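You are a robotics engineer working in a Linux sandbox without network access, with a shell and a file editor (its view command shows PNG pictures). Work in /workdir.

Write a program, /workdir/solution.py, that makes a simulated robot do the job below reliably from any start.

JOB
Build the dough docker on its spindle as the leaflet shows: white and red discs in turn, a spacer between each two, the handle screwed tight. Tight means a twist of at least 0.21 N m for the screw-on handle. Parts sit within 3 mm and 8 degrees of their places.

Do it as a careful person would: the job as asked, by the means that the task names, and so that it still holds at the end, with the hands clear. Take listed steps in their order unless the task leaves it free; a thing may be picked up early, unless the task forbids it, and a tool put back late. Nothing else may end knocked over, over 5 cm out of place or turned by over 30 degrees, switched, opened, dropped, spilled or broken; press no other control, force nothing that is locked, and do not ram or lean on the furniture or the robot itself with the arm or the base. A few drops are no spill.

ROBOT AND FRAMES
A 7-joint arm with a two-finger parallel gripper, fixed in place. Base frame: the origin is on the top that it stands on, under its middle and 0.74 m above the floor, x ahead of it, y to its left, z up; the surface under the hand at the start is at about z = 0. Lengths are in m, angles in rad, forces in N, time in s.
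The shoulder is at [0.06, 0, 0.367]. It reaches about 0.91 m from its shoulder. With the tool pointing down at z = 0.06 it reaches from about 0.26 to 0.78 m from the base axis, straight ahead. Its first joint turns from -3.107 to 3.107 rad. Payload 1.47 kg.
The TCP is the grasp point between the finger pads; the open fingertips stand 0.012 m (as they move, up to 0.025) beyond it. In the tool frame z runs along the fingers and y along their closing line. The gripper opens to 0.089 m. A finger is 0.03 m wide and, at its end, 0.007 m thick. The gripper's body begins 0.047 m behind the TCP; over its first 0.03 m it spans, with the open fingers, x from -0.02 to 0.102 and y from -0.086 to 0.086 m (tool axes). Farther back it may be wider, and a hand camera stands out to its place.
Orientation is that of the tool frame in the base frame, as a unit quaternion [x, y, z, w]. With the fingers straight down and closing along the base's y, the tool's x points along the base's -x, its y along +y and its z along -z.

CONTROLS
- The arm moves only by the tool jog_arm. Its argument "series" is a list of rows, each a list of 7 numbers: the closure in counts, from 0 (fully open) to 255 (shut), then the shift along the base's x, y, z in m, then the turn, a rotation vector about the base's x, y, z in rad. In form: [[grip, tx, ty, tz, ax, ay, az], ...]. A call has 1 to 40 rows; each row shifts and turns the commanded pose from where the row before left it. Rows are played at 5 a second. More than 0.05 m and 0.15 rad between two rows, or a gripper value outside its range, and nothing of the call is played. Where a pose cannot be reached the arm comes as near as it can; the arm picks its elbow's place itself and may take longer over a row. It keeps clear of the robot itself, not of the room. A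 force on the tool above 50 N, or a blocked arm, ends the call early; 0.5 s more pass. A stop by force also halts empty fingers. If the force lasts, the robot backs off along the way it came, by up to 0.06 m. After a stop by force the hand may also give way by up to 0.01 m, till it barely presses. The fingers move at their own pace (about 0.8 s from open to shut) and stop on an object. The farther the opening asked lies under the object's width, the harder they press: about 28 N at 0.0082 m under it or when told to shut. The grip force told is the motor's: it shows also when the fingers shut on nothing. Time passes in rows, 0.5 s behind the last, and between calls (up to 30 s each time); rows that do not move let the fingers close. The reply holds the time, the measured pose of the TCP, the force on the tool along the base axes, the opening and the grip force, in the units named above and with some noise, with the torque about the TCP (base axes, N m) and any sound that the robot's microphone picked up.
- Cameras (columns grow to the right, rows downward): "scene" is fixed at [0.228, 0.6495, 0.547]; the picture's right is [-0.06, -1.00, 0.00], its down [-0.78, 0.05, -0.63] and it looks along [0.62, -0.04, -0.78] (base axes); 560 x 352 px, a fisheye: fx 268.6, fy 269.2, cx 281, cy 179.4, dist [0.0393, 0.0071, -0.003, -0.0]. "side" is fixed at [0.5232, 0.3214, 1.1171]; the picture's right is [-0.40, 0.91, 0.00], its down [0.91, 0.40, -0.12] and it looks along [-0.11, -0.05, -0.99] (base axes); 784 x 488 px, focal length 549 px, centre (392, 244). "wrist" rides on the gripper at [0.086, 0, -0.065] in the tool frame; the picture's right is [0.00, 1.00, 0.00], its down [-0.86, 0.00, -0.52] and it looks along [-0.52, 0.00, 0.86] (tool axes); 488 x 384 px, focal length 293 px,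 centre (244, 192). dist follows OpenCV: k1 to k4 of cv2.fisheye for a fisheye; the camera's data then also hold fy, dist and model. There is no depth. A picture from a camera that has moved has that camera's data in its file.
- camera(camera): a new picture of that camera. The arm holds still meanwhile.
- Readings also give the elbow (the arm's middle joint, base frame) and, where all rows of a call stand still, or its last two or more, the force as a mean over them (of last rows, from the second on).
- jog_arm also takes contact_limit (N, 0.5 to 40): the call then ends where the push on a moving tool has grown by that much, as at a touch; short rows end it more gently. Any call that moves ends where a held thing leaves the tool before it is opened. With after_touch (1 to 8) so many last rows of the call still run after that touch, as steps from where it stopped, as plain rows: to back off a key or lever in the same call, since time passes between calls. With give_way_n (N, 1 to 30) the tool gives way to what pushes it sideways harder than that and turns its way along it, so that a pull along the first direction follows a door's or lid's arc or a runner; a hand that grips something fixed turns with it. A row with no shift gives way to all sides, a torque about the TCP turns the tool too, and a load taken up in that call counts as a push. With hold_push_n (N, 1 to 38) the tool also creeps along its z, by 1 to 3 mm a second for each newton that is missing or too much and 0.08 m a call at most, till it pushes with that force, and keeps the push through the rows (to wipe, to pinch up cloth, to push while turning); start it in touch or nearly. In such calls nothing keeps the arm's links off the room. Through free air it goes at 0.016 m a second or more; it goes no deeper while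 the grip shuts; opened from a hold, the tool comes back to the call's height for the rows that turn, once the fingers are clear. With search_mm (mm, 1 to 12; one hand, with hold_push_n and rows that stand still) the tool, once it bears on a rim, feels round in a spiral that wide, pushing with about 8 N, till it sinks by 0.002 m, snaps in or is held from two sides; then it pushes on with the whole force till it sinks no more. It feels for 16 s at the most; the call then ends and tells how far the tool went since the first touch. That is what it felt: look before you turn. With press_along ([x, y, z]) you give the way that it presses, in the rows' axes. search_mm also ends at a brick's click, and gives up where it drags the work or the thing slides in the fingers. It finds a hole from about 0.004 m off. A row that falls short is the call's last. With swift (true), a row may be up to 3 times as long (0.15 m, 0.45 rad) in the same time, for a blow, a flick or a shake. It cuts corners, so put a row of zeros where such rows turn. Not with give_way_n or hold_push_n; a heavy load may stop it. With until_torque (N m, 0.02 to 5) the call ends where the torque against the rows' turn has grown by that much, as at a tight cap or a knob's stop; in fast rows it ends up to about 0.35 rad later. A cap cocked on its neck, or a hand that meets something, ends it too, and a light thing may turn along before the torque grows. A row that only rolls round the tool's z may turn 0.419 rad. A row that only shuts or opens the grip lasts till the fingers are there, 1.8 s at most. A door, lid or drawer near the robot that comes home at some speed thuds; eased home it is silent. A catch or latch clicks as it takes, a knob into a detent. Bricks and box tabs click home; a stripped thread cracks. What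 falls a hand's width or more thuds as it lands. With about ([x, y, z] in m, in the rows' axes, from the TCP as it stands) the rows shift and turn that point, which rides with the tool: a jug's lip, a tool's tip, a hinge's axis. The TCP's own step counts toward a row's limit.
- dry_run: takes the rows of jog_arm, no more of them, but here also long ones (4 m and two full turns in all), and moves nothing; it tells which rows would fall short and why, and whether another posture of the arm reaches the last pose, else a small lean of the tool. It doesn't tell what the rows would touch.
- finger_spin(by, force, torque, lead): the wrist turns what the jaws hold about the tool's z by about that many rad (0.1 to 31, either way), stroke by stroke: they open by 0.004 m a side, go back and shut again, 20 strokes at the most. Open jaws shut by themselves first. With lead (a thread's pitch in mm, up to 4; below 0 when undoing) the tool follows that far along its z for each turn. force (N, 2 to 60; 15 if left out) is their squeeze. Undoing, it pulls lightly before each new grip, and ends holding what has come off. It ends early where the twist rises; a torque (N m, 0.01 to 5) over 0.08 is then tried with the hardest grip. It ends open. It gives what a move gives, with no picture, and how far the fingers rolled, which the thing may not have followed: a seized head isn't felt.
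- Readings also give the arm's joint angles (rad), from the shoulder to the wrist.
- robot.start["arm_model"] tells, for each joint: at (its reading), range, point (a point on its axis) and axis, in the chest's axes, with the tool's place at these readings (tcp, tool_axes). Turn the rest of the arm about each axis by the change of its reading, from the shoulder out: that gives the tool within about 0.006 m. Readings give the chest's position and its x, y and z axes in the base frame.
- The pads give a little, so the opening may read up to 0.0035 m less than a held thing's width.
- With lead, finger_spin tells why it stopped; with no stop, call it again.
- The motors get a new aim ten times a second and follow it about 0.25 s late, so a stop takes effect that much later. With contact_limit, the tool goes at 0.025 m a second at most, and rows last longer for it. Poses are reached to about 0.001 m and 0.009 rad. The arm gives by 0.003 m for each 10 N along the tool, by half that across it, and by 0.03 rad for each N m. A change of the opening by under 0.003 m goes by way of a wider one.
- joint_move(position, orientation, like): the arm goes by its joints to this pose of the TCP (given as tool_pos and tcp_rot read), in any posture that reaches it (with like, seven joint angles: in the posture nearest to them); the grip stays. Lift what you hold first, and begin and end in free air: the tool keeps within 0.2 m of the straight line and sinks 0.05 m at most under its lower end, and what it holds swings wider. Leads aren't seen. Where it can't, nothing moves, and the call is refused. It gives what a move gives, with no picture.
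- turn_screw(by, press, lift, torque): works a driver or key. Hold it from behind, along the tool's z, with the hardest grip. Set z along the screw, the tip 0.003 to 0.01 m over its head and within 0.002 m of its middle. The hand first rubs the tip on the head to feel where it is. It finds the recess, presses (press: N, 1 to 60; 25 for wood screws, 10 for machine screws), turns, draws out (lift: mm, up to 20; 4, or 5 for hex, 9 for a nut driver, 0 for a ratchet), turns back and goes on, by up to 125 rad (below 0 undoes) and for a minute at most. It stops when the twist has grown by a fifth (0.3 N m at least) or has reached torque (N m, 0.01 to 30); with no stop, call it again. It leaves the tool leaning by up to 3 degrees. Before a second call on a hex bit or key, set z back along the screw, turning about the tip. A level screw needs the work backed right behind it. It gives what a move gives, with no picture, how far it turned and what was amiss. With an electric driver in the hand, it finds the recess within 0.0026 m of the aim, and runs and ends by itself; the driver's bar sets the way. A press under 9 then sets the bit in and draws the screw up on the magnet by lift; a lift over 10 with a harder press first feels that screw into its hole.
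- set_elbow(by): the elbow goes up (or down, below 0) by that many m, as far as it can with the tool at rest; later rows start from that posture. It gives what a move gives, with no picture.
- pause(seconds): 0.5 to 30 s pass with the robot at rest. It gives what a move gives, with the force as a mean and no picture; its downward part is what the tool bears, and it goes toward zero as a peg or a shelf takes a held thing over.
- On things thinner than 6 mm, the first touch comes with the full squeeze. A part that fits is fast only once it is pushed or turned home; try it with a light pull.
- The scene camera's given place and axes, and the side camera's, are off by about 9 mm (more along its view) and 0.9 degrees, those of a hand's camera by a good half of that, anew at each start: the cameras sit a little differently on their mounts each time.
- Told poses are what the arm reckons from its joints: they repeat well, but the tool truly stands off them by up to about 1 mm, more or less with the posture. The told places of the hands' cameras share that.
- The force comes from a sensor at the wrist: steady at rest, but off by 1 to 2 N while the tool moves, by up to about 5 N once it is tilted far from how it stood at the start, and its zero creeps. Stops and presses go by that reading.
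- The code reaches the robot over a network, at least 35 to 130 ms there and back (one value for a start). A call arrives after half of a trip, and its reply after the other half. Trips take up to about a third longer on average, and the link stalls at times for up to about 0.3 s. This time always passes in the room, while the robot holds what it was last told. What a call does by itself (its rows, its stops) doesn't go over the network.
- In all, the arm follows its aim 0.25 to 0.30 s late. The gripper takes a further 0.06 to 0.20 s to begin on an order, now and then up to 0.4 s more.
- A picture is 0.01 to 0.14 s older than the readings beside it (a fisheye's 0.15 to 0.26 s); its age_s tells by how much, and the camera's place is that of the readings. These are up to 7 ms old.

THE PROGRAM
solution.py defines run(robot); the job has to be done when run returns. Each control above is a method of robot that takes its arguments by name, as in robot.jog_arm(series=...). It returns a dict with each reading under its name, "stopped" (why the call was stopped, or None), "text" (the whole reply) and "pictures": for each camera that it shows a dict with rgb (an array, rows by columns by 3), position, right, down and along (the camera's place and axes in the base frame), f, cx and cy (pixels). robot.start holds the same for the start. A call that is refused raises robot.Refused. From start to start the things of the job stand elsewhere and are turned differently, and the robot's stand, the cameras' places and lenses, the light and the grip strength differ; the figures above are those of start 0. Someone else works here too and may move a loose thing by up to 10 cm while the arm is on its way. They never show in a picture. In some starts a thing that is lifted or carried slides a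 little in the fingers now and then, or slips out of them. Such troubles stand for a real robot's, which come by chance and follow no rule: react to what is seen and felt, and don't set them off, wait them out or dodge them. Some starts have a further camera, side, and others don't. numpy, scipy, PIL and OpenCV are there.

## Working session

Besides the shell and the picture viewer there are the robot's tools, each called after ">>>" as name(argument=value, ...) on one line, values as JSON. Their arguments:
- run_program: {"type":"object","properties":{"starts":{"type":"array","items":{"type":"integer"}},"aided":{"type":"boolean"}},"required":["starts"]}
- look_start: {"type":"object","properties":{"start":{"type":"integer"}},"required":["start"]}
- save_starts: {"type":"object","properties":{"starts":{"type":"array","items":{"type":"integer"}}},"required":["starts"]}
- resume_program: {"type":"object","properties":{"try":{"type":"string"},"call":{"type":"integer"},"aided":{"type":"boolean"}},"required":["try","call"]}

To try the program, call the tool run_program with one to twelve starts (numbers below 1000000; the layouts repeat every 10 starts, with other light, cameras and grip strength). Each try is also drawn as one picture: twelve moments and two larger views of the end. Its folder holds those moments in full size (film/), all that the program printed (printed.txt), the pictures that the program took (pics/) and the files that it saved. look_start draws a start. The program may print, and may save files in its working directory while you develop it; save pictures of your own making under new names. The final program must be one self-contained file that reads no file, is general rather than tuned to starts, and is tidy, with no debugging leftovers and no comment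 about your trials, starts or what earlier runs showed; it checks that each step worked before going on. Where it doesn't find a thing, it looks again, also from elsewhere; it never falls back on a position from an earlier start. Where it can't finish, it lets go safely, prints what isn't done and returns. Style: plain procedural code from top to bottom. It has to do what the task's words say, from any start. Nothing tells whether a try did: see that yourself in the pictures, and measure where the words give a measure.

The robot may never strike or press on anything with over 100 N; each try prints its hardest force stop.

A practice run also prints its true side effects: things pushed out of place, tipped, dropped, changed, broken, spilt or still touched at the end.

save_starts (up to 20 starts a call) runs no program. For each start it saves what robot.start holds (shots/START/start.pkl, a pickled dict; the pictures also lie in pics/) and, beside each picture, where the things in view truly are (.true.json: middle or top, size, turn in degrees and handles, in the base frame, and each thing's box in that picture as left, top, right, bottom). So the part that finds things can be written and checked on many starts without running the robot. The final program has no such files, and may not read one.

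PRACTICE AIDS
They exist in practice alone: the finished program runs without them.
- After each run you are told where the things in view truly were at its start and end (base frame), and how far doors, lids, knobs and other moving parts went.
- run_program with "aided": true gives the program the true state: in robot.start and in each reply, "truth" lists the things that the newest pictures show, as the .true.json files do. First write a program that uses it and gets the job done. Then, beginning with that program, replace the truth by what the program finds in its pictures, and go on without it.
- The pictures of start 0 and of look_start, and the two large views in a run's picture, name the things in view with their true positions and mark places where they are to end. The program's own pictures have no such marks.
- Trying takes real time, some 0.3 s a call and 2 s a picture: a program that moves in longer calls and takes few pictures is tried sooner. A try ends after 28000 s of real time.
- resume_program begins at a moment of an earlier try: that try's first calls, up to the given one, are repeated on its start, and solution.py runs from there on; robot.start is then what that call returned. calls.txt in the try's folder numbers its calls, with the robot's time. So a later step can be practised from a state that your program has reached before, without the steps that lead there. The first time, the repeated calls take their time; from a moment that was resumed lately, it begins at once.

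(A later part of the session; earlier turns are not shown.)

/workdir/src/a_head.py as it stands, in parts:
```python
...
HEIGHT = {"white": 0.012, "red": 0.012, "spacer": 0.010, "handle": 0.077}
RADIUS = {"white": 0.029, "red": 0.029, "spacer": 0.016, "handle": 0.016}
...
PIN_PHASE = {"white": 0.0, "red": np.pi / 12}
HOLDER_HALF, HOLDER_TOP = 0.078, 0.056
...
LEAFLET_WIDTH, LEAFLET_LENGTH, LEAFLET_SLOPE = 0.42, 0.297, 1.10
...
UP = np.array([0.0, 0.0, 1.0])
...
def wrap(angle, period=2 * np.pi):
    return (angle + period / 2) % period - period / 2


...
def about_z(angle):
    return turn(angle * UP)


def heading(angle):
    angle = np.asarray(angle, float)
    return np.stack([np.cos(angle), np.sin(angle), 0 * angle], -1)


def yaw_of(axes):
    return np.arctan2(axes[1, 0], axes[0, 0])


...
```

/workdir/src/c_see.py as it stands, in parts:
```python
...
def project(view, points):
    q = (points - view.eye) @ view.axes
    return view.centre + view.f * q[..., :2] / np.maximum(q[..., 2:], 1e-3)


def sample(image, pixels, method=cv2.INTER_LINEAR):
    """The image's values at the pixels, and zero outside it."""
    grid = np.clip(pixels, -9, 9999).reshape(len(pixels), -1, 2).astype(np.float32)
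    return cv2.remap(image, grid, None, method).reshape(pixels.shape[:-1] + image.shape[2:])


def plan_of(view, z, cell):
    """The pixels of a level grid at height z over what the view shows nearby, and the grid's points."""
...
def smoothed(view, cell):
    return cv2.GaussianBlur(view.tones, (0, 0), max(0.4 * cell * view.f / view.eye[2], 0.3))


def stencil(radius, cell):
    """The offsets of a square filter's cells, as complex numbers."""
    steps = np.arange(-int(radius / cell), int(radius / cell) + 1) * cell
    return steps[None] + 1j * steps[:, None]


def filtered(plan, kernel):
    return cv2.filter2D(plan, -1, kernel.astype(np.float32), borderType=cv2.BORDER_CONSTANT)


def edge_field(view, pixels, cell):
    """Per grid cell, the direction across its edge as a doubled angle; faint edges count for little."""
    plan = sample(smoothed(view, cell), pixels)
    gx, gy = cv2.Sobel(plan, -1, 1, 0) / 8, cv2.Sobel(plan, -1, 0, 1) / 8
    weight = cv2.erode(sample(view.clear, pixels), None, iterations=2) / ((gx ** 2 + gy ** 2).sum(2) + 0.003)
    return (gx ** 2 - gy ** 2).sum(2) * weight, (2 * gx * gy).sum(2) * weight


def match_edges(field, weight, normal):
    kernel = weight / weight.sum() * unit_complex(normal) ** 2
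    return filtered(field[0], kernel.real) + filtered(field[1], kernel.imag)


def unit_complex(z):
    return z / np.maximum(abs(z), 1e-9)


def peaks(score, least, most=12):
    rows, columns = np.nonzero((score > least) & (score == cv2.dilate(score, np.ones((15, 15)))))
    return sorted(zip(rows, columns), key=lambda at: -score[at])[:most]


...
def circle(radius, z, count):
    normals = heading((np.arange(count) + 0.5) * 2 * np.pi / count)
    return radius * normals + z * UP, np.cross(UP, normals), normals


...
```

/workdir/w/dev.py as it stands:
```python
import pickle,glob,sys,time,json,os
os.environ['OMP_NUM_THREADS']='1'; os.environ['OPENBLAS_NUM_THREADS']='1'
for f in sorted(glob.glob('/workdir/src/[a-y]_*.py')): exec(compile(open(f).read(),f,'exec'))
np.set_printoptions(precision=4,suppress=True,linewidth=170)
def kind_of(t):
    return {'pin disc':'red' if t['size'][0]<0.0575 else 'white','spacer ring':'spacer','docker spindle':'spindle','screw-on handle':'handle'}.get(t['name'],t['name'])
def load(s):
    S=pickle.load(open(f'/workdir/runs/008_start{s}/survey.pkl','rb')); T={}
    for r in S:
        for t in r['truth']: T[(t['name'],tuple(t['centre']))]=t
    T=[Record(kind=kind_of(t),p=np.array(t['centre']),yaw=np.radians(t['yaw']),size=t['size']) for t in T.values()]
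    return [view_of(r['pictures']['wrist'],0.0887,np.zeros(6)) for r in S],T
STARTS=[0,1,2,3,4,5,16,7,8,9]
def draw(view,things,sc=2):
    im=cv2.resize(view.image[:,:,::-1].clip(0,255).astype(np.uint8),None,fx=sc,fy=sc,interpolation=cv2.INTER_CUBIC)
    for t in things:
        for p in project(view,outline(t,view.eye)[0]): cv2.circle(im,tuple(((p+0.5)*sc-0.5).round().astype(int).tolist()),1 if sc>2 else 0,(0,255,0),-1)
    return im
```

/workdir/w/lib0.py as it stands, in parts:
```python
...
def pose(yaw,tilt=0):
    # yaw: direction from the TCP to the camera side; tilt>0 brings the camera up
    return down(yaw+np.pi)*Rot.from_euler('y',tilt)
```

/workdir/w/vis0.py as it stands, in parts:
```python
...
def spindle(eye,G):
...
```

View /workdir/w/a.png

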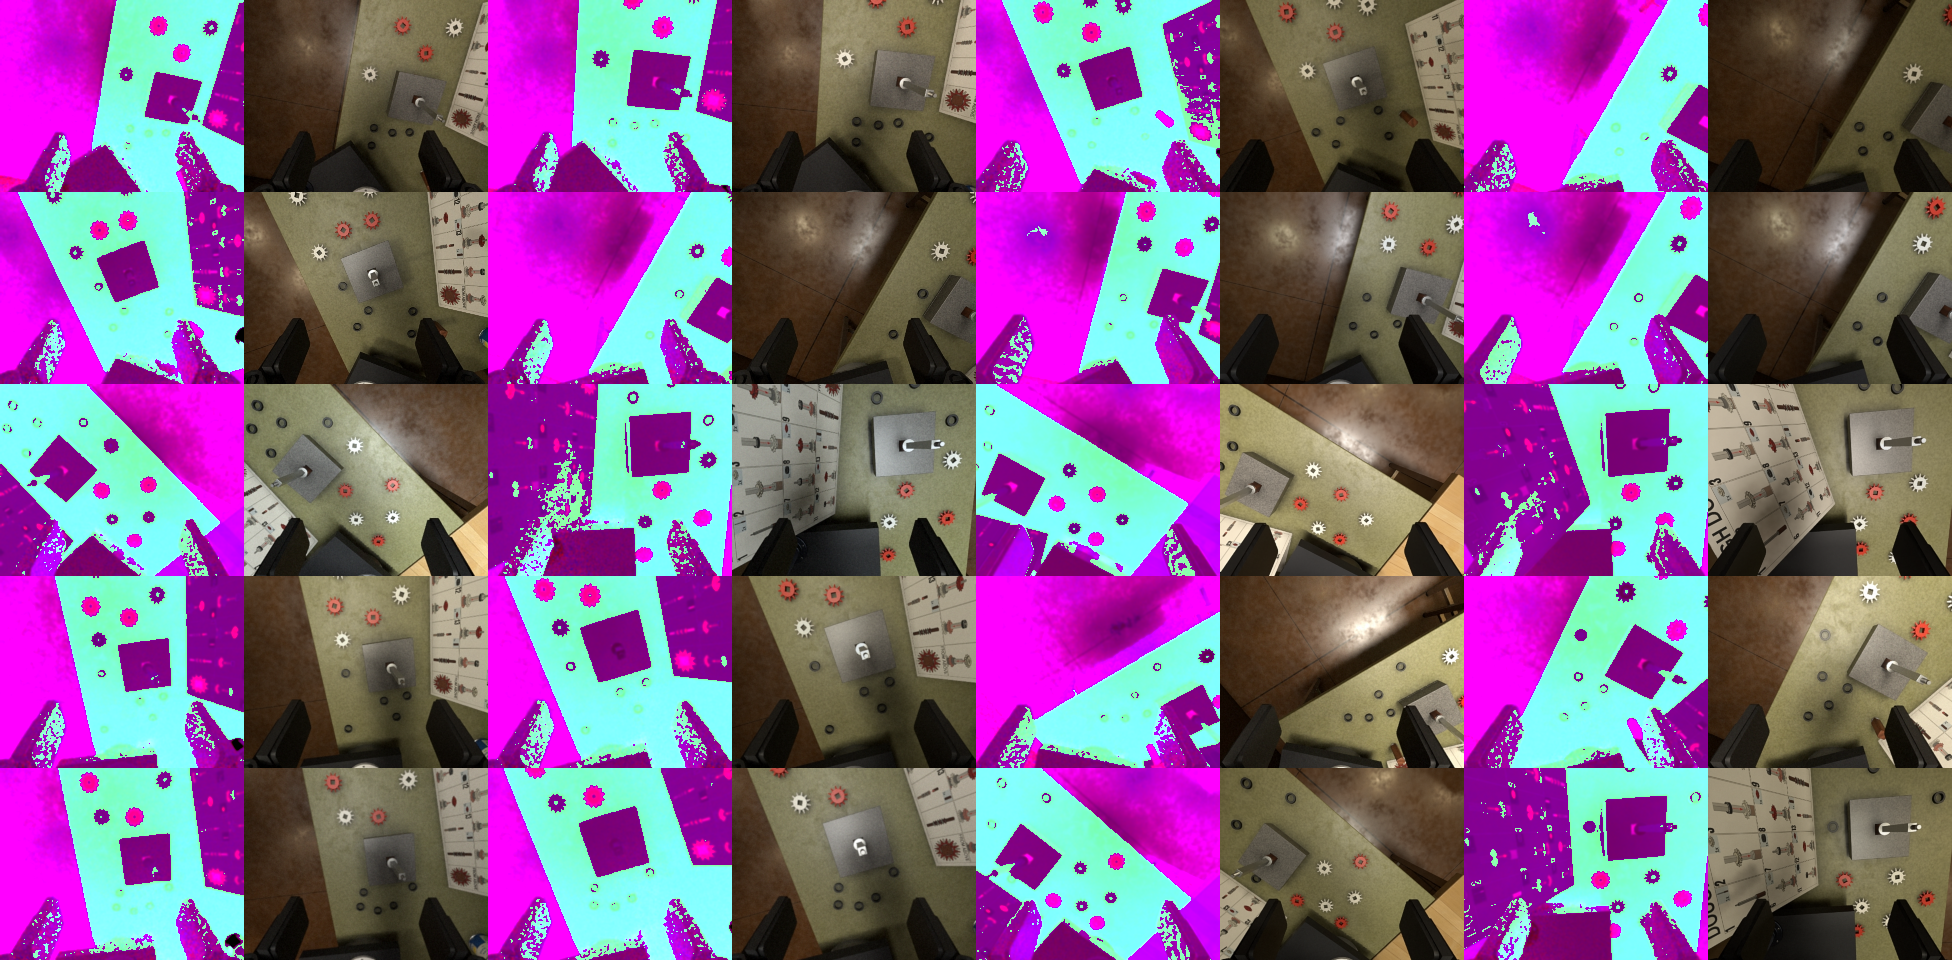

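```bash
cd /workdir; cat > src/d_find.py <<'E'


# ---------------------------------------------------------------- finding the things

ON_TABLE = [0.004, 0.004, 0.001, 0.002, 0.002, 0.3]


def best_fit(view, things, spread):
    return max((fit(view, thing, spread) for thing in things), key=lambda found: found.score)


def hues(view):
    tones = cv2.GaussianBlur(view.tones, (0, 0), 1.5)
    return tones[..., [0, 2]] - tones[..., 1:2]


def learn_colours(w, views):
    """The hues of the grey holder and of the table round it, in this light."""
    def typical(offsets):
        pixels = [project(view, w.spindle.pose[0] + offsets) for view in views]
        return np.median(np.vstack([sample(hues(view), at)[sample(view.clear, at) > 0.9]
                                    for view, at in zip(views, pixels)]), 0)
    w.grey = typical(circle(0.055, HOLDER_TOP, 40)[0])
    w.table_hue = typical(circle(0.14, 0, 60)[0]) - w.grey


def mark_colours(w, view):
    """Masks of the picture: table, brown wood and white paper."""
    hue = hues(view) - w.grey
    depth = np.clip(hue @ w.table_hue / (w.table_hue @ w.table_hue), 0.5, 2.0)
    table = np.linalg.norm(hue - depth[..., None] * w.table_hue, axis=2) < 0.025 + 0.04 * depth
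    view.table = view.clear * table
    view.brown = view.clear * (~table & (hue[..., 0] > 0.1) & (hue[..., 1] < 0))
    light = view.tones[..., 1] > np.median(view.tones[..., 1]) - 0.2
    view.paper = view.clear * (~table & light & (np.linalg.norm(hue, axis=2) < 0.15))


def spot_holder(view, stack_top):
    """Likely poses of the spindle, from the square top of its holder."""
    cell = 0.003
    pixels, points = plan_of(view, HOLDER_TOP, cell)
    field = edge_field(view, pixels, cell)
    yaws, scores = np.arange(30) * np.pi / 60, []
    for yaw in yaws:
        at = stencil(0.115, cell) * np.exp(-1j * yaw)
        on_edge = np.exp(-((np.maximum(abs(at.real), abs(at.imag)) - 0.077) / cell) ** 2)
        scores.append(match_edges(field, on_edge, np.where(abs(at.real) > abs(at.imag), 1, 1j) * np.exp(1j * yaw)))
    score, best = np.max(scores, 0), np.argmax(scores, 0)
    guesses = [Record(kind="spindle", pose=(points[at] * [1, 1, 0], about_z(yaws[best[at]])), stack_top=stack_top)
               for at in peaks(score, 0.3, 3)]
    found = [fit(view, guess, [0.004, 0.004, 0.005, 0.012, 0.012, 0.1], (5, 4, 3, 2, 1.5)) for guess in guesses]
    return [thing for thing in found if thing.score > 0.55 and thing.share > 0.55]


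def spot_discs(view, floor):
    """Discs lying at height `floor`, from the twelvefold beat of their pins."""
    cell = 0.00125
    pixels, points = plan_of(view, floor + 0.006, cell)
    plan = sample(smoothed(view, cell), pixels)
    at = stencil(0.03, cell)
    band = np.exp(-((abs(at) - 0.0245) / 0.003) ** 2)
    band /= band.sum()
    wave = band * unit_complex(at) ** 12
    beat = filtered(plan, wave.real) + 1j * filtered(plan, wave.imag)
    variance = filtered(plan ** 2, band) - filtered(plan, band) ** 2
    score = np.sqrt(2 * (abs(beat) ** 2).sum(2) / (np.maximum(variance, 0).sum(2) + 0.01)).astype(np.float32)
    found = []
    for at in peaks(score * sample(view.clear, pixels), 0.25):
        hub = np.median(sample(view.tones, project(view, points[at] + circle(0.0145, 0.006, 24)[0])), 0)
        kind = "red" if hub[0] - hub[1] > 0.25 else "white"
        yaws = np.angle(beat[at][0]) / 12 - PIN_PHASE[kind] + np.arange(3) * np.pi / 6
        found.append(best_fit(view, [Record(kind=kind, pose=(points[at], about_z(yaw))) for yaw in yaws], ON_TABLE))
    return [thing for thing in found if thing.score > 0.55 and thing.share > 0.6]


def spot_spacers(view, floor):
    """Spacers lying at height `floor`, from the two circles of their top."""
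    cell = 0.00125
    pixels, points = plan_of(view, floor + 0.01, cell)
    at = stencil(0.019, cell)
    rims = np.exp(-((abs(at) - 0.0158) / cell) ** 2) + np.exp(-((abs(at) - 0.0105) / cell) ** 2)
    score = match_edges(edge_field(view, pixels, cell), rims, at)
    found = []
    for at in peaks(score, 0.5):
        found.append(fit(view, Record(kind="spacer", pose=(points[at] - 0.005 * UP, np.eye(3))), ON_TABLE, (2, 1.5)))
        found[-1].score = score[at]
    return found


def spot_handles(view, floor):
    """Handles standing at height `floor`, from a narrow brown patch all along their axis."""
    cell = 0.003
    _, points = plan_of(view, floor, cell)
    plans = [sample(view.brown, project(view, points + z * UP)) for z in (0.012, 0.03, 0.05, 0.07)]
    score = np.min([cv2.blur(plan, (7, 7)) for plan in plans], 0) - cv2.blur(np.mean(plans, 0), (25, 25))
    found = [best_fit(view, [Record(kind="handle", pose=(points[at] + HEIGHT["handle"] / 2 * UP, about_z(yaw)), hint=score[at])
                             for yaw in np.arange(6) * np.pi / 12], ON_TABLE) for at in peaks(score, 0.2, 4)]
    return [thing for thing in found if thing.score > 0.1 and thing.share > 0.6]


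def table_round(view, thing):
    """The share of table in a ring round the thing's foot."""
    ring = project(view, thing.pose[0] * [1, 1, 0] + circle(RADIUS[thing.kind] + 0.012, 0, 36)[0])
    return sample(view.table, ring).sum() / max(sample(view.clear, ring).sum(), 12)


def spot_parts(view, floor=0.0):
    """All loose parts that the view shows lying at height `floor`."""
    parts = spot_discs(view, floor)
    for thing in spot_handles(view, floor) + spot_spacers(view, floor):
        if all(gap(thing, other) > 0.025 for other in parts):
            parts.append(thing)
    for thing in parts: thing.ring = table_round(view, thing)
    return parts


def gap(a, b):
    return np.linalg.norm((a.pose[0] - b.pose[0])[:2])


def find_leaflet(w, views):
    """The middle of the leaflet's foot and the way it leans, as (x, y, yaw): where a sheet of its size shows most paper."""
    across, up = (grid.ravel() for grid in np.meshgrid(np.linspace(-0.46, 0.46, 8), np.linspace(0.04, 0.96, 5)))
    back, height = up * LEAFLET_LENGTH * np.cos(LEAFLET_SLOPE), up * LEAFLET_LENGTH * np.sin(LEAFLET_SLOPE)
    maps = [np.dstack([cv2.GaussianBlur(view.paper - 0.5 * view.table - 0.3 * view.clear, (0, 0), 6), view.clear])
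            for view in views]

    def paper_shown(guesses):
        foot, away = guesses[:, None] * [1, 1, 0], heading(guesses[:, None, 2])
        points = foot + back[:, None] * away + across[:, None] * LEAFLET_WIDTH * np.cross(UP, away) + height[:, None] * UP
        normal = np.cos(LEAFLET_SLOPE) * UP - np.sin(LEAFLET_SLOPE) * away
        total = sum(sample(both, project(view, points)) * (np.sum((view.eye - foot) * normal, 2) > 0.03)[..., None]
                    for view, both in zip(views, maps))
        return np.mean(total[..., 0] / (total[..., 1] + 0.3), 1)

    steps = np.arange(-0.4, 0.41, 0.04)
    guesses = np.stack(np.meshgrid(steps, steps, np.arange(30) * np.pi / 15), -1).reshape(-1, 3) + w.spindle.pose[0] * [1, 1, 0]
    nudges = np.stack(np.meshgrid(*[np.linspace(-1, 1, 5)] * 3), -1).reshape(-1, 3) * [0.03, 0.03, 0.15]
    for scale in (1, 0.7, 0.5, 0.3, 0.2, 0.1):
        guesses = (guesses[np.argsort(-paper_shown(guesses))[:8], None] + scale * nudges).reshape(-1, 3)
    scores = paper_shown(guesses)
    w.leaflet_score = scores.max()
    return guesses[scores.argmax()] if scores.max() > 0.1 else None
E
cat > w/t1.py <<'E'
exec(open('/workdir/w/dev.py').read())
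R={}
for s in STARTS:
    V,T=load(s); H=[t for t in T if t.kind=='spindle'][0]
    w=Record(spindle=Record(pose=(H.p*[1,1,0],about_z(H.yaw)))); learn_colours(w,V); cnt={}
    for i,v in enumerate(V):
        mark_colours(w,v); F=spot_holder(v,0)+spot_parts(v,0)
        for f in F:
            t=min(T,key=lambda t:np.linalg.norm((t.p-f.pose[0])[:2])+(t.kind=='granite holder')); d=np.linalg.norm((t.p-f.pose[0])[:2])
            ok=d<0.025 and t.kind==f.kind
            if ok: cnt[id(t)]=cnt.get(id(t),0)+1
            R.setdefault((f.kind,ok),[]).append((round(float(f.score),2),round(float(getattr(f,'hint',0)),2),round(float(getattr(f,'ring',0)),2),s,i,t.kind if d<0.04 else '',round(np.degrees(wrap(yaw_of(f.pose[1])-t.yaw,np.pi/2))) if ok and f.kind!='spacer' else 0))
    t0=time.time(); L=find_leaflet(w,V); lt=[t for t in T if t.kind=='leaflet'][0]
    print(s,' '.join(t.kind[:3]+str(cnt.get(id(t),0)) for t in T if t.kind in HEIGHT or t.kind=='spindle'),'leaflet',((lt.p-L*[1,1,0])@about_z(L[2]))[:2],round(np.degrees(wrap(L[2]-lt.yaw,np.pi/2)),1),round(w.leaflet_score,2),round(time.time()-t0,1))
for k in sorted(R):
    a=sorted(R[k],reverse=not k[1]); print(k,len(a),*[np.percentile([x[j] for x in a],[0,10,50,90,100]).round(2) for j in range(3)]); print('   ',[tuple(float(y) if isinstance(y,np.floating) else y for y in x) for x in a[:8]])
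    if k[1]: print('   yaw wrong',sum(abs(x[-1])>5 for x in a))
E
python w/t1.py
```

```text
0 whi5 spa4 red4 spa5 whi4 spa3 red3 spa4 whi2 spa2 red2 han2 spi3 leaflet [ 0.0836 -0.0085] -1.3 0.55 0.3
1 whi6 spa4 red4 spa4 whi2 spa3 red3 spa3 whi2 spa2 red2 han3 spi2 leaflet [ 0.1689 -0.0283] 22.0 0.14 0.3
2 whi5 spa4 red4 spa4 whi2 spa2 red4 spa3 whi2 spa2 red2 han1 spi3 leaflet [ 0.1204 -0.0189] 3.0 0.3 0.3
3 whi5 spa4 red3 spa4 whi3 spa4 red4 spa3 whi2 spa1 red2 han1 spi3 leaflet [ 0.0808 -0.0025] 0.6 0.5 0.3
4 whi5 spa4 red4 spa3 whi4 spa3 red3 spa4 whi3 spa4 red4 han1 spi3 leaflet [0.0677 0.1307] -28.7 0.35 0.3
5 whi4 spa3 red3 spa3 whi4 spa2 red3 spa2 whi3 spa2 red3 han2 spi3 leaflet [ 0.0693 -0.017 ] 24.1 0.38 0.3
16 whi4 spa4 red4 spa4 whi2 spa4 red3 spa3 whi2 spa5 red2 han2 spi4 leaflet [ 0.0661 -0.0096] -1.0 0.44 0.3
7 whi4 spa6 red4 spa4 whi2 spa5 red2 spa3 whi2 spa4 red2 han4 spi2 leaflet [0.0793 0.0223] -0.4 0.37 0.3
8 whi4 spa4 red5 spa5 whi3 spa5 red2 spa3 whi1 spa5 red2 han2 spi4 leaflet [0.0791 0.0011] -1.6 0.48 0.3
9 whi4 spa3 red2 spa3 whi4 spa2 red4 spa4 whi3 spa4 red1 han2 spi3 leaflet [0.0454 0.1385] -32.0 0.33 0.2
('handle', np.False_) 136 [0.11 0.2  0.33 0.48 0.59] [0.27 0.34 0.41 0.57 0.74] [0.   0.   0.29 0.61 0.77]
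    [(0.59, 0.74, 0.15, 16, 2, '', 0), (0.54, 0.62, 0.56, 0, 6, 'red', 0), (0.52, 0.59, 0.74, 2, 6, '', 0), (0.51, 0.67, 0.66, 4, 4, '', 0), (0.51, 0.66, 0.33, 0, 2, '', 0), (0.51, 0.59, 0.45, 2, 1, '', 0), (0.51, 0.48, 0.66, 2, 6, '', 0), (0.51, 0.44, 0.37, 0, 7, '', 0)]
('handle', True) 20 [0.51 0.61 0.72 0.82 0.91] [0.41 0.62 0.68 0.77 0.82] [0.7  0.75 0.78 0.81 0.85]
    [(0.51, 0.75, 0.79, 8, 1, 'handle', -3), (0.57, 0.41, 0.78, 0, 2, 'handle', -31), (0.61, 0.55, 0.7, 7, 0, 'handle', 37), (0.69, 0.67, 0.75, 2, 1, 'handle', 1), (0.7, 0.66, 0.77, 7, 3, 'handle', 6), (0.7, 0.69, 0.78, 7, 2, 'handle', -1), (0.7, 0.73, 0.81, 0, 1, 'handle', 2), (0.7, 0.75, 0.75, 1, 1, 'handle', -3)]
   yaw wrong 5
('red', True) 90 [0.65 0.71 0.8  0.86 0.91] [0. 0. 0. 0. 0.] [0.78 1.   1.   1.   1.  ]
    [(0.65, 0.0, 1.0, 2, 1, 'red', -1), (0.66, 0.0, 0.9, 7, 1, 'red', 1), (0.68, 0.0, 1.0, 2, 2, 'red', -1), (0.68, 0.0, 1.0, 2, 2, 'red', 0), (0.68, 0.0, 1.0, 2, 6, 'red', 0), (0.68, 0.0, 1.0, 8, 6, 'red', -2), (0.7, 0.0, 1.0, 2, 1, 'red', 0), (0.7, 0.0, 1.0, 8, 4, 'red', -1)]
   yaw wrong 0
('spacer', np.False_) 35 [0.5  0.53 0.59 0.72 0.73] [0. 0. 0. 0. 0.] [0.   0.   0.06 0.36 0.63]
    [(0.73, 0.0, 0.19, 2, 6, '', 0), (0.72, 0.0, 0.4, 2, 6, '', 0), (0.72, 0.0, 0.22, 1, 6, '', 0), (0.72, 0.0, 0.09, 16, 6, '', 0), (0.72, 0.0, 0.0, 8, 6, '', 0), (0.71, 0.0, 0.0, 8, 6, '', 0), (0.7, 0.0, 0.32, 2, 6, '', 0), (0.7, 0.0, 0.0, 16, 6, '', 0)]
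('spacer', True) 175 [0.51 0.65 0.77 0.83 0.87] [0. 0. 0. 0. 0.] [0.64 1.   1.   1.   1.  ]
    [(0.51, 0.0, 1.0, 1, 3, 'spacer', 0), (0.53, 0.0, 0.89, 8, 4, 'spacer', 0), (0.54, 0.0, 1.0, 4, 5, 'spacer', 0), (0.54, 0.0, 1.0, 16, 4, 'spacer', 0), (0.56, 0.0, 1.0, 5, 2, 'spacer', 0), (0.56, 0.0, 1.0, 7, 3, 'spacer', 0), (0.58, 0.0, 1.0, 4, 2, 'spacer', 0), (0.59, 0.0, 1.0, 9, 3, 'spacer', 0)]
   yaw wrong 0
('spindle', True) 30 [0.55 0.6  0.78 0.89 0.92] [0. 0. 0. 0. 0.] [0. 0. 0. 0. 0.]
    [(0.55, 0.0, 0.0, 8, 4, 'spindle', -1), (0.59, 0.0, 0.0, 5, 2, 'spindle', 1), (0.59, 0.0, 0.0, 8, 0, 'spindle', -1), (0.6, 0.0, 0.0, 16, 4, 'spindle', 0), (0.67, 0.0, 0.0, 16, 0, 'spindle', 0), (0.71, 0.0, 0.0, 0, 0, 'spindle', 1), (0.72, 0.0, 0.0, 8, 3, 'spindle', -1), (0.73, 0.0, 0.0, 0, 3, 'spindle', 1)]
   yaw wrong 0
('white', True) 98 [0.71 0.81 0.89 0.94 0.97] [0. 0. 0. 0. 0.] [0.84 1.   1.   1.   1.  ]
    [(0.71, 0.0, 0.84, 1, 1, 'white', 0), (0.75, 0.0, 1.0, 0, 7, 'white', 1), (0.75, 0.0, 1.0, 1, 6, 'white', 0), (0.77, 0.0, 1.0, 2, 2, 'white', 0), (0.77, 0.0, 1.0, 7, 0, 'white', 0), (0.78, 0.0, 1.0, 2, 1, 'white', 0), (0.79, 0.0, 1.0, 0, 2, 'white', 1), (0.79, 0.0, 1.0, 1, 6, 'white', 0)]
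   yaw wrong 0
```

```bash
cd /workdir; cat > w/t3.py <<'E'
exec(open('/workdir/w/dev.py').read())
ims=[]
def corners(L):
    a=heading(L[2]); b=np.cross(UP,a); f=L*[1,1,0]; u=LEAFLET_LENGTH*(np.cos(LEAFLET_SLOPE)*a+np.sin(LEAFLET_SLOPE)*UP)
    C=[f-0.21*b,f+0.21*b,f+0.21*b+u,f-0.21*b+u,f-0.21*b]
    return np.vstack([np.linspace(p,q,60) for p,q in zip(C,C[1:])])
for s in [1,4,5,9,2]:
    V,T=load(s); H=[t for t in T if t.kind=='spindle'][0]
    w=Record(spindle=Record(pose=(H.p*[1,1,0],about_z(H.yaw)))); learn_colours(w,V)
    for v in V: mark_colours(w,v)
    L=find_leaflet(w,V); lt=[t for t in T if t.kind=='leaflet'][0]
    y=max(lt.yaw+np.arange(4)*np.pi/2,key=lambda y:heading(y)@(lt.p-H.p)); LT=(lt.p-0.085*heading(y))*[1,1,0]+y*UP
    for v in V[:8]:
        im=v.image[:,:,::-1].copy(); im[...,0]+=v.paper*100; im[...,2]+=v.brown*60; im=im.clip(0,255).astype(np.uint8)
        for l,c in((L,(0,0,255)),(LT,(0,255,0))):
            for p in project(v,corners(l)).clip(-99,999): cv2.circle(im,tuple(p.astype(int).tolist()),2,c,-1)
        ims.append(im[::2,::2])
cv2.imwrite('w/a.png',np.vstack([np.hstack(ims[i:i+8]) for i in range(0,len(ims),8)]))
E
python w/t3.py
```

```text
Traceback (most recent call last):
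  File "/workdir/w/t3.py", line 18, in <module>
    cv2.imwrite('w/a.png',np.vstack([np.hstack(ims[i:i+8]) for i in range(0,len(ims),8)]))
                          ~~~~~~~~~^^^^^^^^^^^^^^^^^^^^^^^^^^^^^^^^^^^^^^^^^^^^^^^^^^^^^^
ValueError: all the input array dimensions except for the concatenation axis must match exactly, but along dimension 1, the array at index 0 has size 1952 and the array at index 4 has size 732
```

View /workdir/w/a.png

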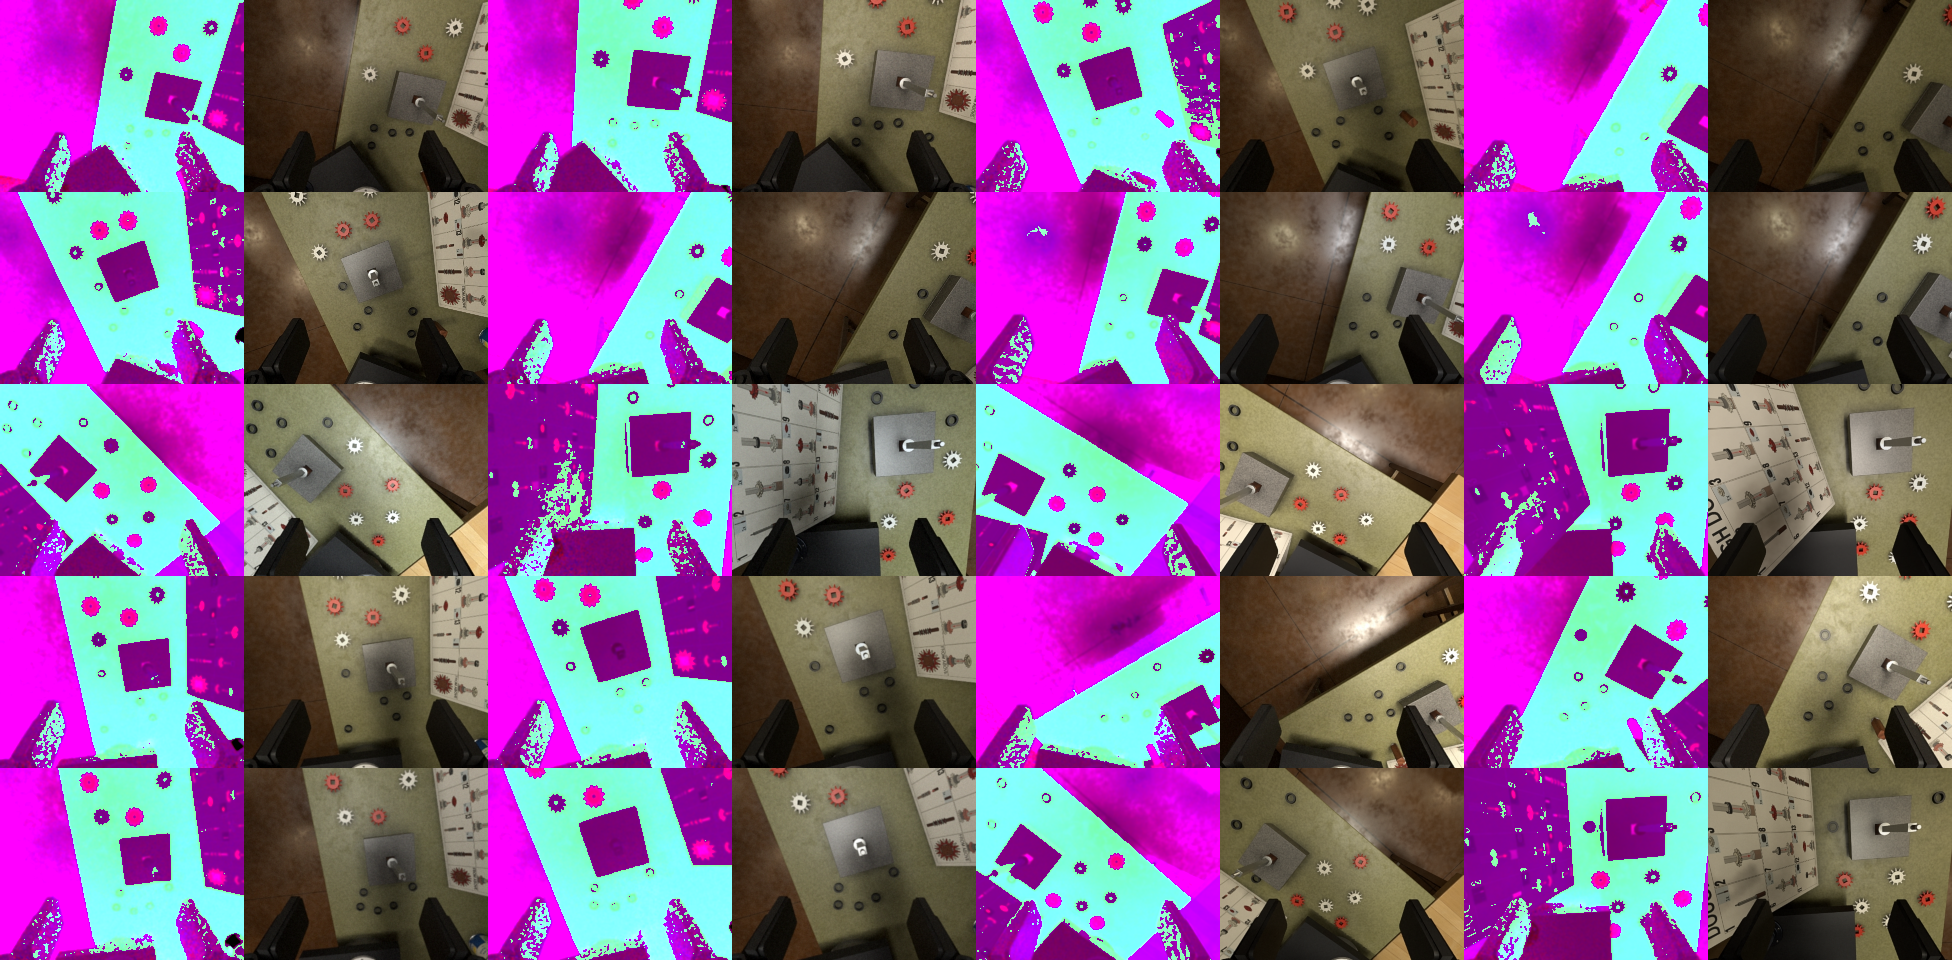

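```bash
cd /workdir; sed -i 's/V\[:8\]/V[:7]/; s/ims\[i:i+8\]/ims[i:i+7]/; s/len(ims),8/len(ims),7/' w/t3.py; python w/t3.py
```

```text
(no output)
```

View /workdir/w/a.png

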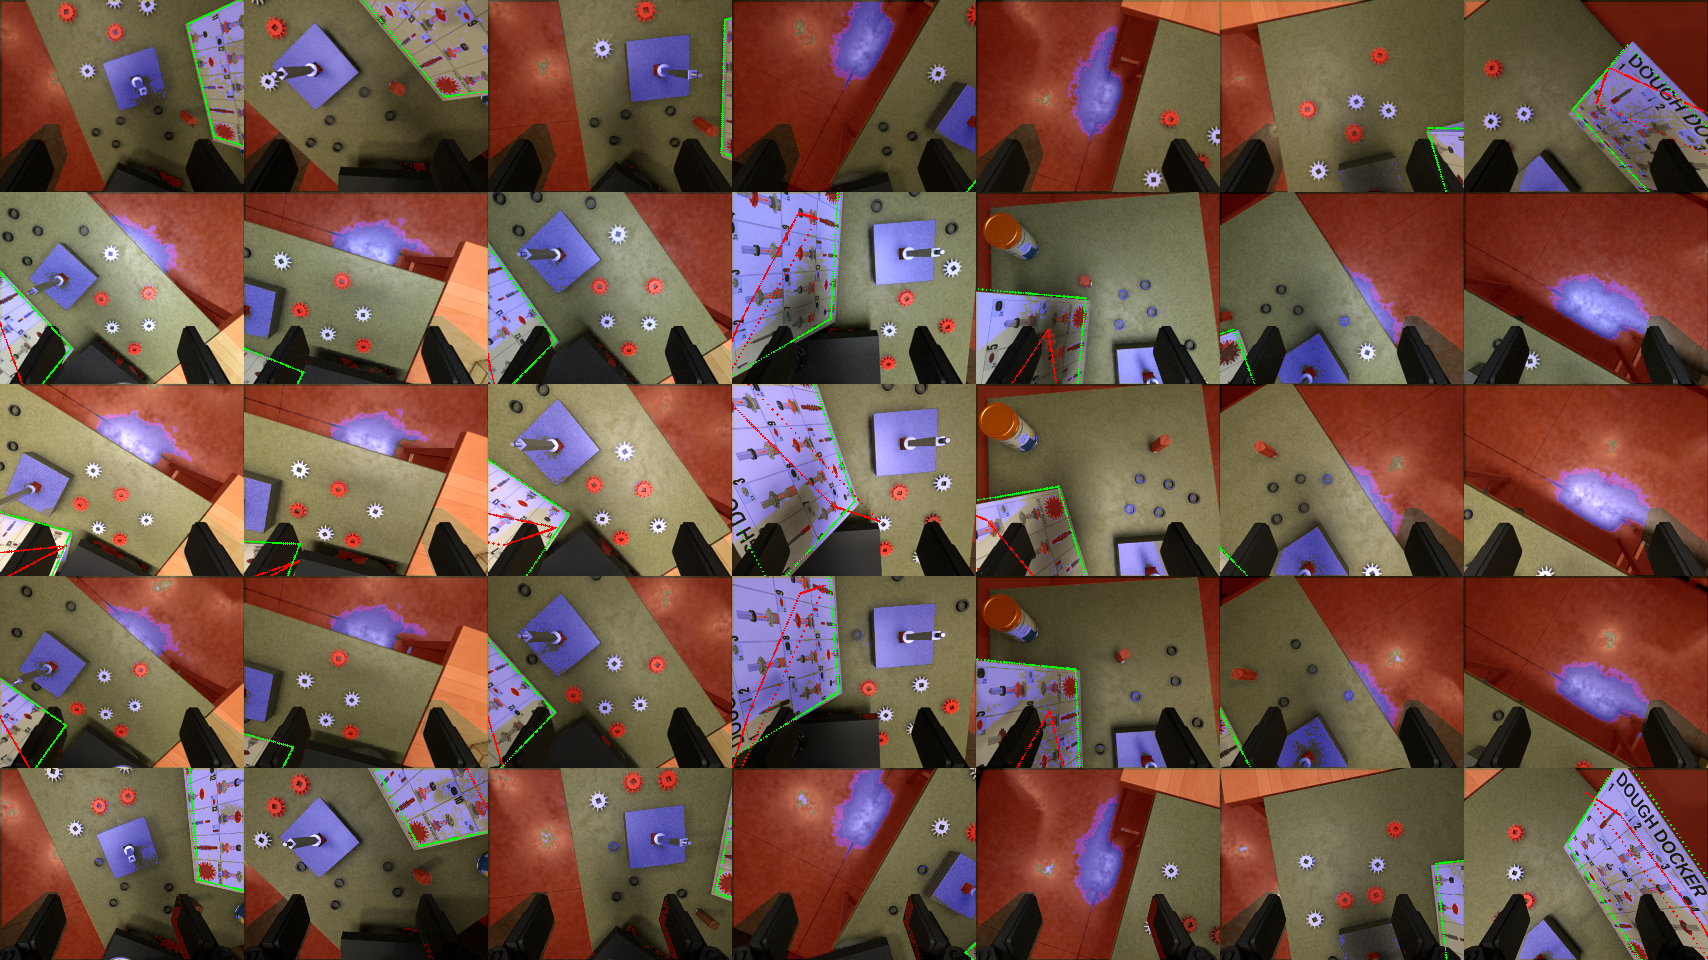

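```bash
cd /workdir; python - <<'E'
s=open('src/d_find.py').read()
i=s.index('def find_leaflet')
s=s[:i]+'''def on_leaflet(guesses, across, up):
    """Points of the sheet, for each guess (x, y, yaw) of the middle of its foot and the way it leans."""
    foot, away = guesses[:, None] * [1, 1, 0], heading(guesses[:, None, 2])
    return foot + across[:, None] * np.cross(UP, away) + up[:, None] * (np.cos(LEAFLET_SLOPE) * away + np.sin(LEAFLET_SLOPE) * UP)


def leaflet_contrast(views, guesses, margin):
    """How much brighter the views are just inside the border of each guessed sheet than just outside it."""
    long, short = np.linspace(-0.45, 0.45, 10) * LEAFLET_WIDTH, np.linspace(0.07, 0.93, 7) * LEAFLET_LENGTH

    def border(grown):
        side = 0 * short + LEAFLET_WIDTH / 2 + grown
        return on_leaflet(guesses, np.r_[long, long, -side, side],
                          np.r_[0 * long - grown, 0 * long + LEAFLET_LENGTH + grown, short, short])

    inner, outer, total = border(-margin), border(margin), 0
    normal = np.cos(LEAFLET_SLOPE) * UP - np.sin(LEAFLET_SLOPE) * heading(guesses[:, 2])
    for view in views:
        both = np.dstack([smoothed(view, margin)[..., 2], view.clear])
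        inside, outside = sample(both, project(view, inner)), sample(both, project(view, outer))
        contrast = np.clip(inside[..., 0] - outside[..., 0] - 0.1, -0.3, 0.3) * (inside[..., 1] * outside[..., 1] > 0.99)
        total += contrast.sum(1) * (np.sum((view.eye - guesses * [1, 1, 0]) * normal, 1) > 0.03)
    return total


def find_leaflet(w, views):
    """Where the leaflet stands near the holder, as (x, y, yaw), or None."""
    steps = np.arange(-0.4, 0.41, 0.04)
    guesses = np.stack(np.meshgrid(steps, steps, np.arange(30) * np.pi / 15), -1).reshape(-1, 3)
    guesses = guesses + w.spindle.pose[0] * [1, 1, 0]
    nudges = np.stack(np.meshgrid(*[np.linspace(-1, 1, 5)] * 3), -1).reshape(-1, 3) * [1, 1, 5]
    for margin in (0.035, 0.022, 0.014, 0.009):
        best = guesses[np.argsort(-leaflet_contrast(views, guesses, margin))[:12]]
        guesses = (best[:, None] + 0.6 * margin * nudges).reshape(-1, 3)
    contrast = leaflet_contrast(views, guesses, 0.007)
    w.leaflet_score = contrast.max()
    return guesses[contrast.argmax()] if contrast.max() > 2 else None
'''
s=s.replace('''    view.brown = view.clear * (~table & (hue[..., 0] > 0.1) & (hue[..., 1] < 0))
    light = view.tones[..., 1] > np.median(view.tones[..., 1]) - 0.2
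    view.paper = view.clear * (~table & light & (np.linalg.norm(hue, axis=2) < 0.15))
''','''    view.brown = view.clear * (~table & (hue[..., 0] > 0.08) & (hue[..., 1] < -0.3 * hue[..., 0]))
''').replace('table, brown wood and white paper','table and brown wood')
open('src/d_find.py','w').write(s)
E
python w/t1.py | cut -c1-330 | head -14
```

```text
0 whi5 spa4 red4 spa5 whi4 spa3 red3 spa4 whi2 spa2 red2 han2 spi3 leaflet [0.1006 0.0046] -0.0 16.87 0.6
1 whi6 spa4 red4 spa4 whi2 spa3 red3 spa3 whi2 spa2 red2 han3 spi2 leaflet [0.0934 0.0032] -0.5 12.33 0.5
2 whi5 spa4 red4 spa4 whi2 spa2 red4 spa3 whi2 spa2 red2 han1 spi3 leaflet [0.1059 0.0034] 0.4 14.19 0.5
3 whi5 spa4 red3 spa4 whi3 spa4 red4 spa3 whi2 spa1 red2 han1 spi3 leaflet [0.4699 0.1223] -8.4 7.72 0.5
4 whi5 spa4 red4 spa3 whi4 spa3 red3 spa4 whi3 spa4 red4 han1 spi3 leaflet [ 0.5044 -0.2229] 9.0 4.76 0.5
5 whi4 spa3 red3 spa3 whi4 spa2 red3 spa2 whi3 spa2 red3 han2 spi3 leaflet [ 0.0891 -0.0094] -1.0 9.6 0.5
16 whi4 spa4 red4 spa4 whi2 spa4 red3 spa3 whi2 spa5 red2 han2 spi4 leaflet [0.0914 0.0003] 0.6 15.77 0.5
7 whi4 spa6 red4 spa4 whi2 spa5 red2 spa3 whi2 spa4 red2 han4 spi2 leaflet [0.5247 0.0533] 14.2 9.2 0.6
8 whi4 spa4 red5 spa5 whi3 spa5 red2 spa3 whi1 spa5 red2 han2 spi4 leaflet [0.0972 0.007 ] -0.8 14.25 0.6
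9 whi4 spa3 red2 spa3 whi4 spa2 red4 spa4 whi3 spa4 red1 han2 spi3 leaflet [0.0973 0.0002] -0.1 11.3 0.5
('handle', np.False_) 194 [0.1  0.18 0.3  0.46 0.65] [0.22 0.28 0.37 0.5  0.61] [0.   0.   0.33 0.52 0.88]
    [(0.65, 0.37, 0.42, 8, 7, '', 0), (0.6, 0.57, 0.15, 16, 2, '', 0), (0.6, 0.54, 0.25, 3, 1, '', 0), (0.56, 0.35, 0.5, 9, 2, '', 0), (0.55, 0.31, 0.45, 7, 6, '', 0), (0.52, 0.57, 0.37, 9, 4, '', 0), (0.52, 0.49, 0.74, 2, 6, '', 0), (0.51, 0.56, 0.42, 4, 4, '', 0)]
('handle', True) 20 [0.51 0.67 0.72 0.82 0.91] [0.5  0.61 0.68 0.77 0.81] [0.7  0.75 0.78 0.81 0.85]
    [(0.51, 0.76, 0.79, 8, 1, 'handle', -3), (0.61, 0.54, 0.7, 7, 0, 'handle', 37), (0.68, 0.67, 0.76, 2, 1, 'handle', 1), (0.69, 0.5, 0.72, 0, 2, 'handle', -9), (0.7, 0.65, 0.77, 7, 3, 'handle', 6), (0.7, 0.68, 0.78, 7, 2, 'handle', -1), (0.7, 0.73, 0.81, 0, 1, 'handle', 2), (0.71, 0.73, 0.75, 1, 1, 'handle', -1)]
```

```bash
cd /workdir; python - <<'E'
s=open('src/d_find.py').read()
i=s.index('def find_leaflet')
s=s[:i]+'''def find_leaflet(w, views):
    """Where the leaflet stands, facing the holder, as (x, y, yaw), or None."""
    grid = np.meshgrid(np.arange(0.09, 0.42, 0.025), np.arange(-0.3, 0.31, 0.04), np.arange(48) * np.pi / 24)
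    back, aside, yaw = (axis.reshape(-1, 1) for axis in grid)
    away = heading(yaw[:, 0])
    guesses = w.spindle.pose[0] * [1, 1, 0] + back * away + aside * np.cross(UP, away) + yaw * UP
    nudges = np.stack(np.meshgrid(*[[-1, 0, 1]] * 3), -1).reshape(-1, 3) * [1, 1, 5]
    for margin, kept in ((0.025, 200), (0.018, 100), (0.013, 50), (0.01, 20), (0.007, 20)):
        best = guesses[np.argsort(-leaflet_contrast(views, guesses, margin))[:kept]]
        guesses = (best[:, None] + 0.5 * margin * nudges).reshape(-1, 3)
    contrast = leaflet_contrast(views, guesses, 0.007)
    w.leaflet_score = contrast.max()
    return guesses[contrast.argmax()] if contrast.max() > 2 else None
'''
open('src/d_find.py','w').write(s)
E
python w/t1.py | cut -c1-330 | head -10
```

```text
0 whi5 spa4 red4 spa5 whi4 spa3 red3 spa4 whi2 spa2 red2 han2 spi3 leaflet [0.1006 0.0063] 0.1 17.0 0.6
1 whi6 spa4 red4 spa4 whi2 spa3 red3 spa3 whi2 spa2 red2 han3 spi2 leaflet [0.0933 0.0037] -0.4 12.22 0.5
2 whi5 spa4 red4 spa4 whi2 spa2 red4 spa3 whi2 spa2 red2 han1 spi3 leaflet [0.1053 0.0024] 0.8 13.99 0.5
3 whi5 spa4 red3 spa4 whi3 spa4 red4 spa3 whi2 spa1 red2 han1 spi3 leaflet [ 0.0953 -0.0061] -0.5 12.41 0.5
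4 whi5 spa4 red4 spa3 whi4 spa3 red3 spa4 whi3 spa4 red4 han1 spi3 leaflet [ 0.0989 -0.0019] 0.2 10.83 0.5
5 whi4 spa3 red3 spa3 whi4 spa2 red3 spa2 whi3 spa2 red3 han2 spi3 leaflet [ 0.0894 -0.0096] -1.1 9.61 0.5
16 whi4 spa4 red4 spa4 whi2 spa4 red3 spa3 whi2 spa5 red2 han2 spi4 leaflet [ 0.0917 -0.0002] 0.7 15.58 0.5
7 whi4 spa6 red4 spa4 whi2 spa5 red2 spa3 whi2 spa4 red2 han4 spi2 leaflet [0.0944 0.0046] 0.0 10.05 0.5
8 whi4 spa4 red5 spa5 whi3 spa5 red2 spa3 whi1 spa5 red2 han2 spi4 leaflet [0.0974 0.0074] -0.9 14.31 0.5
9 whi4 spa3 red2 spa3 whi4 spa2 red4 spa4 whi3 spa4 red1 han2 spi3 leaflet [ 0.0953 -0.0021] -0.3 11.14 0.5
```

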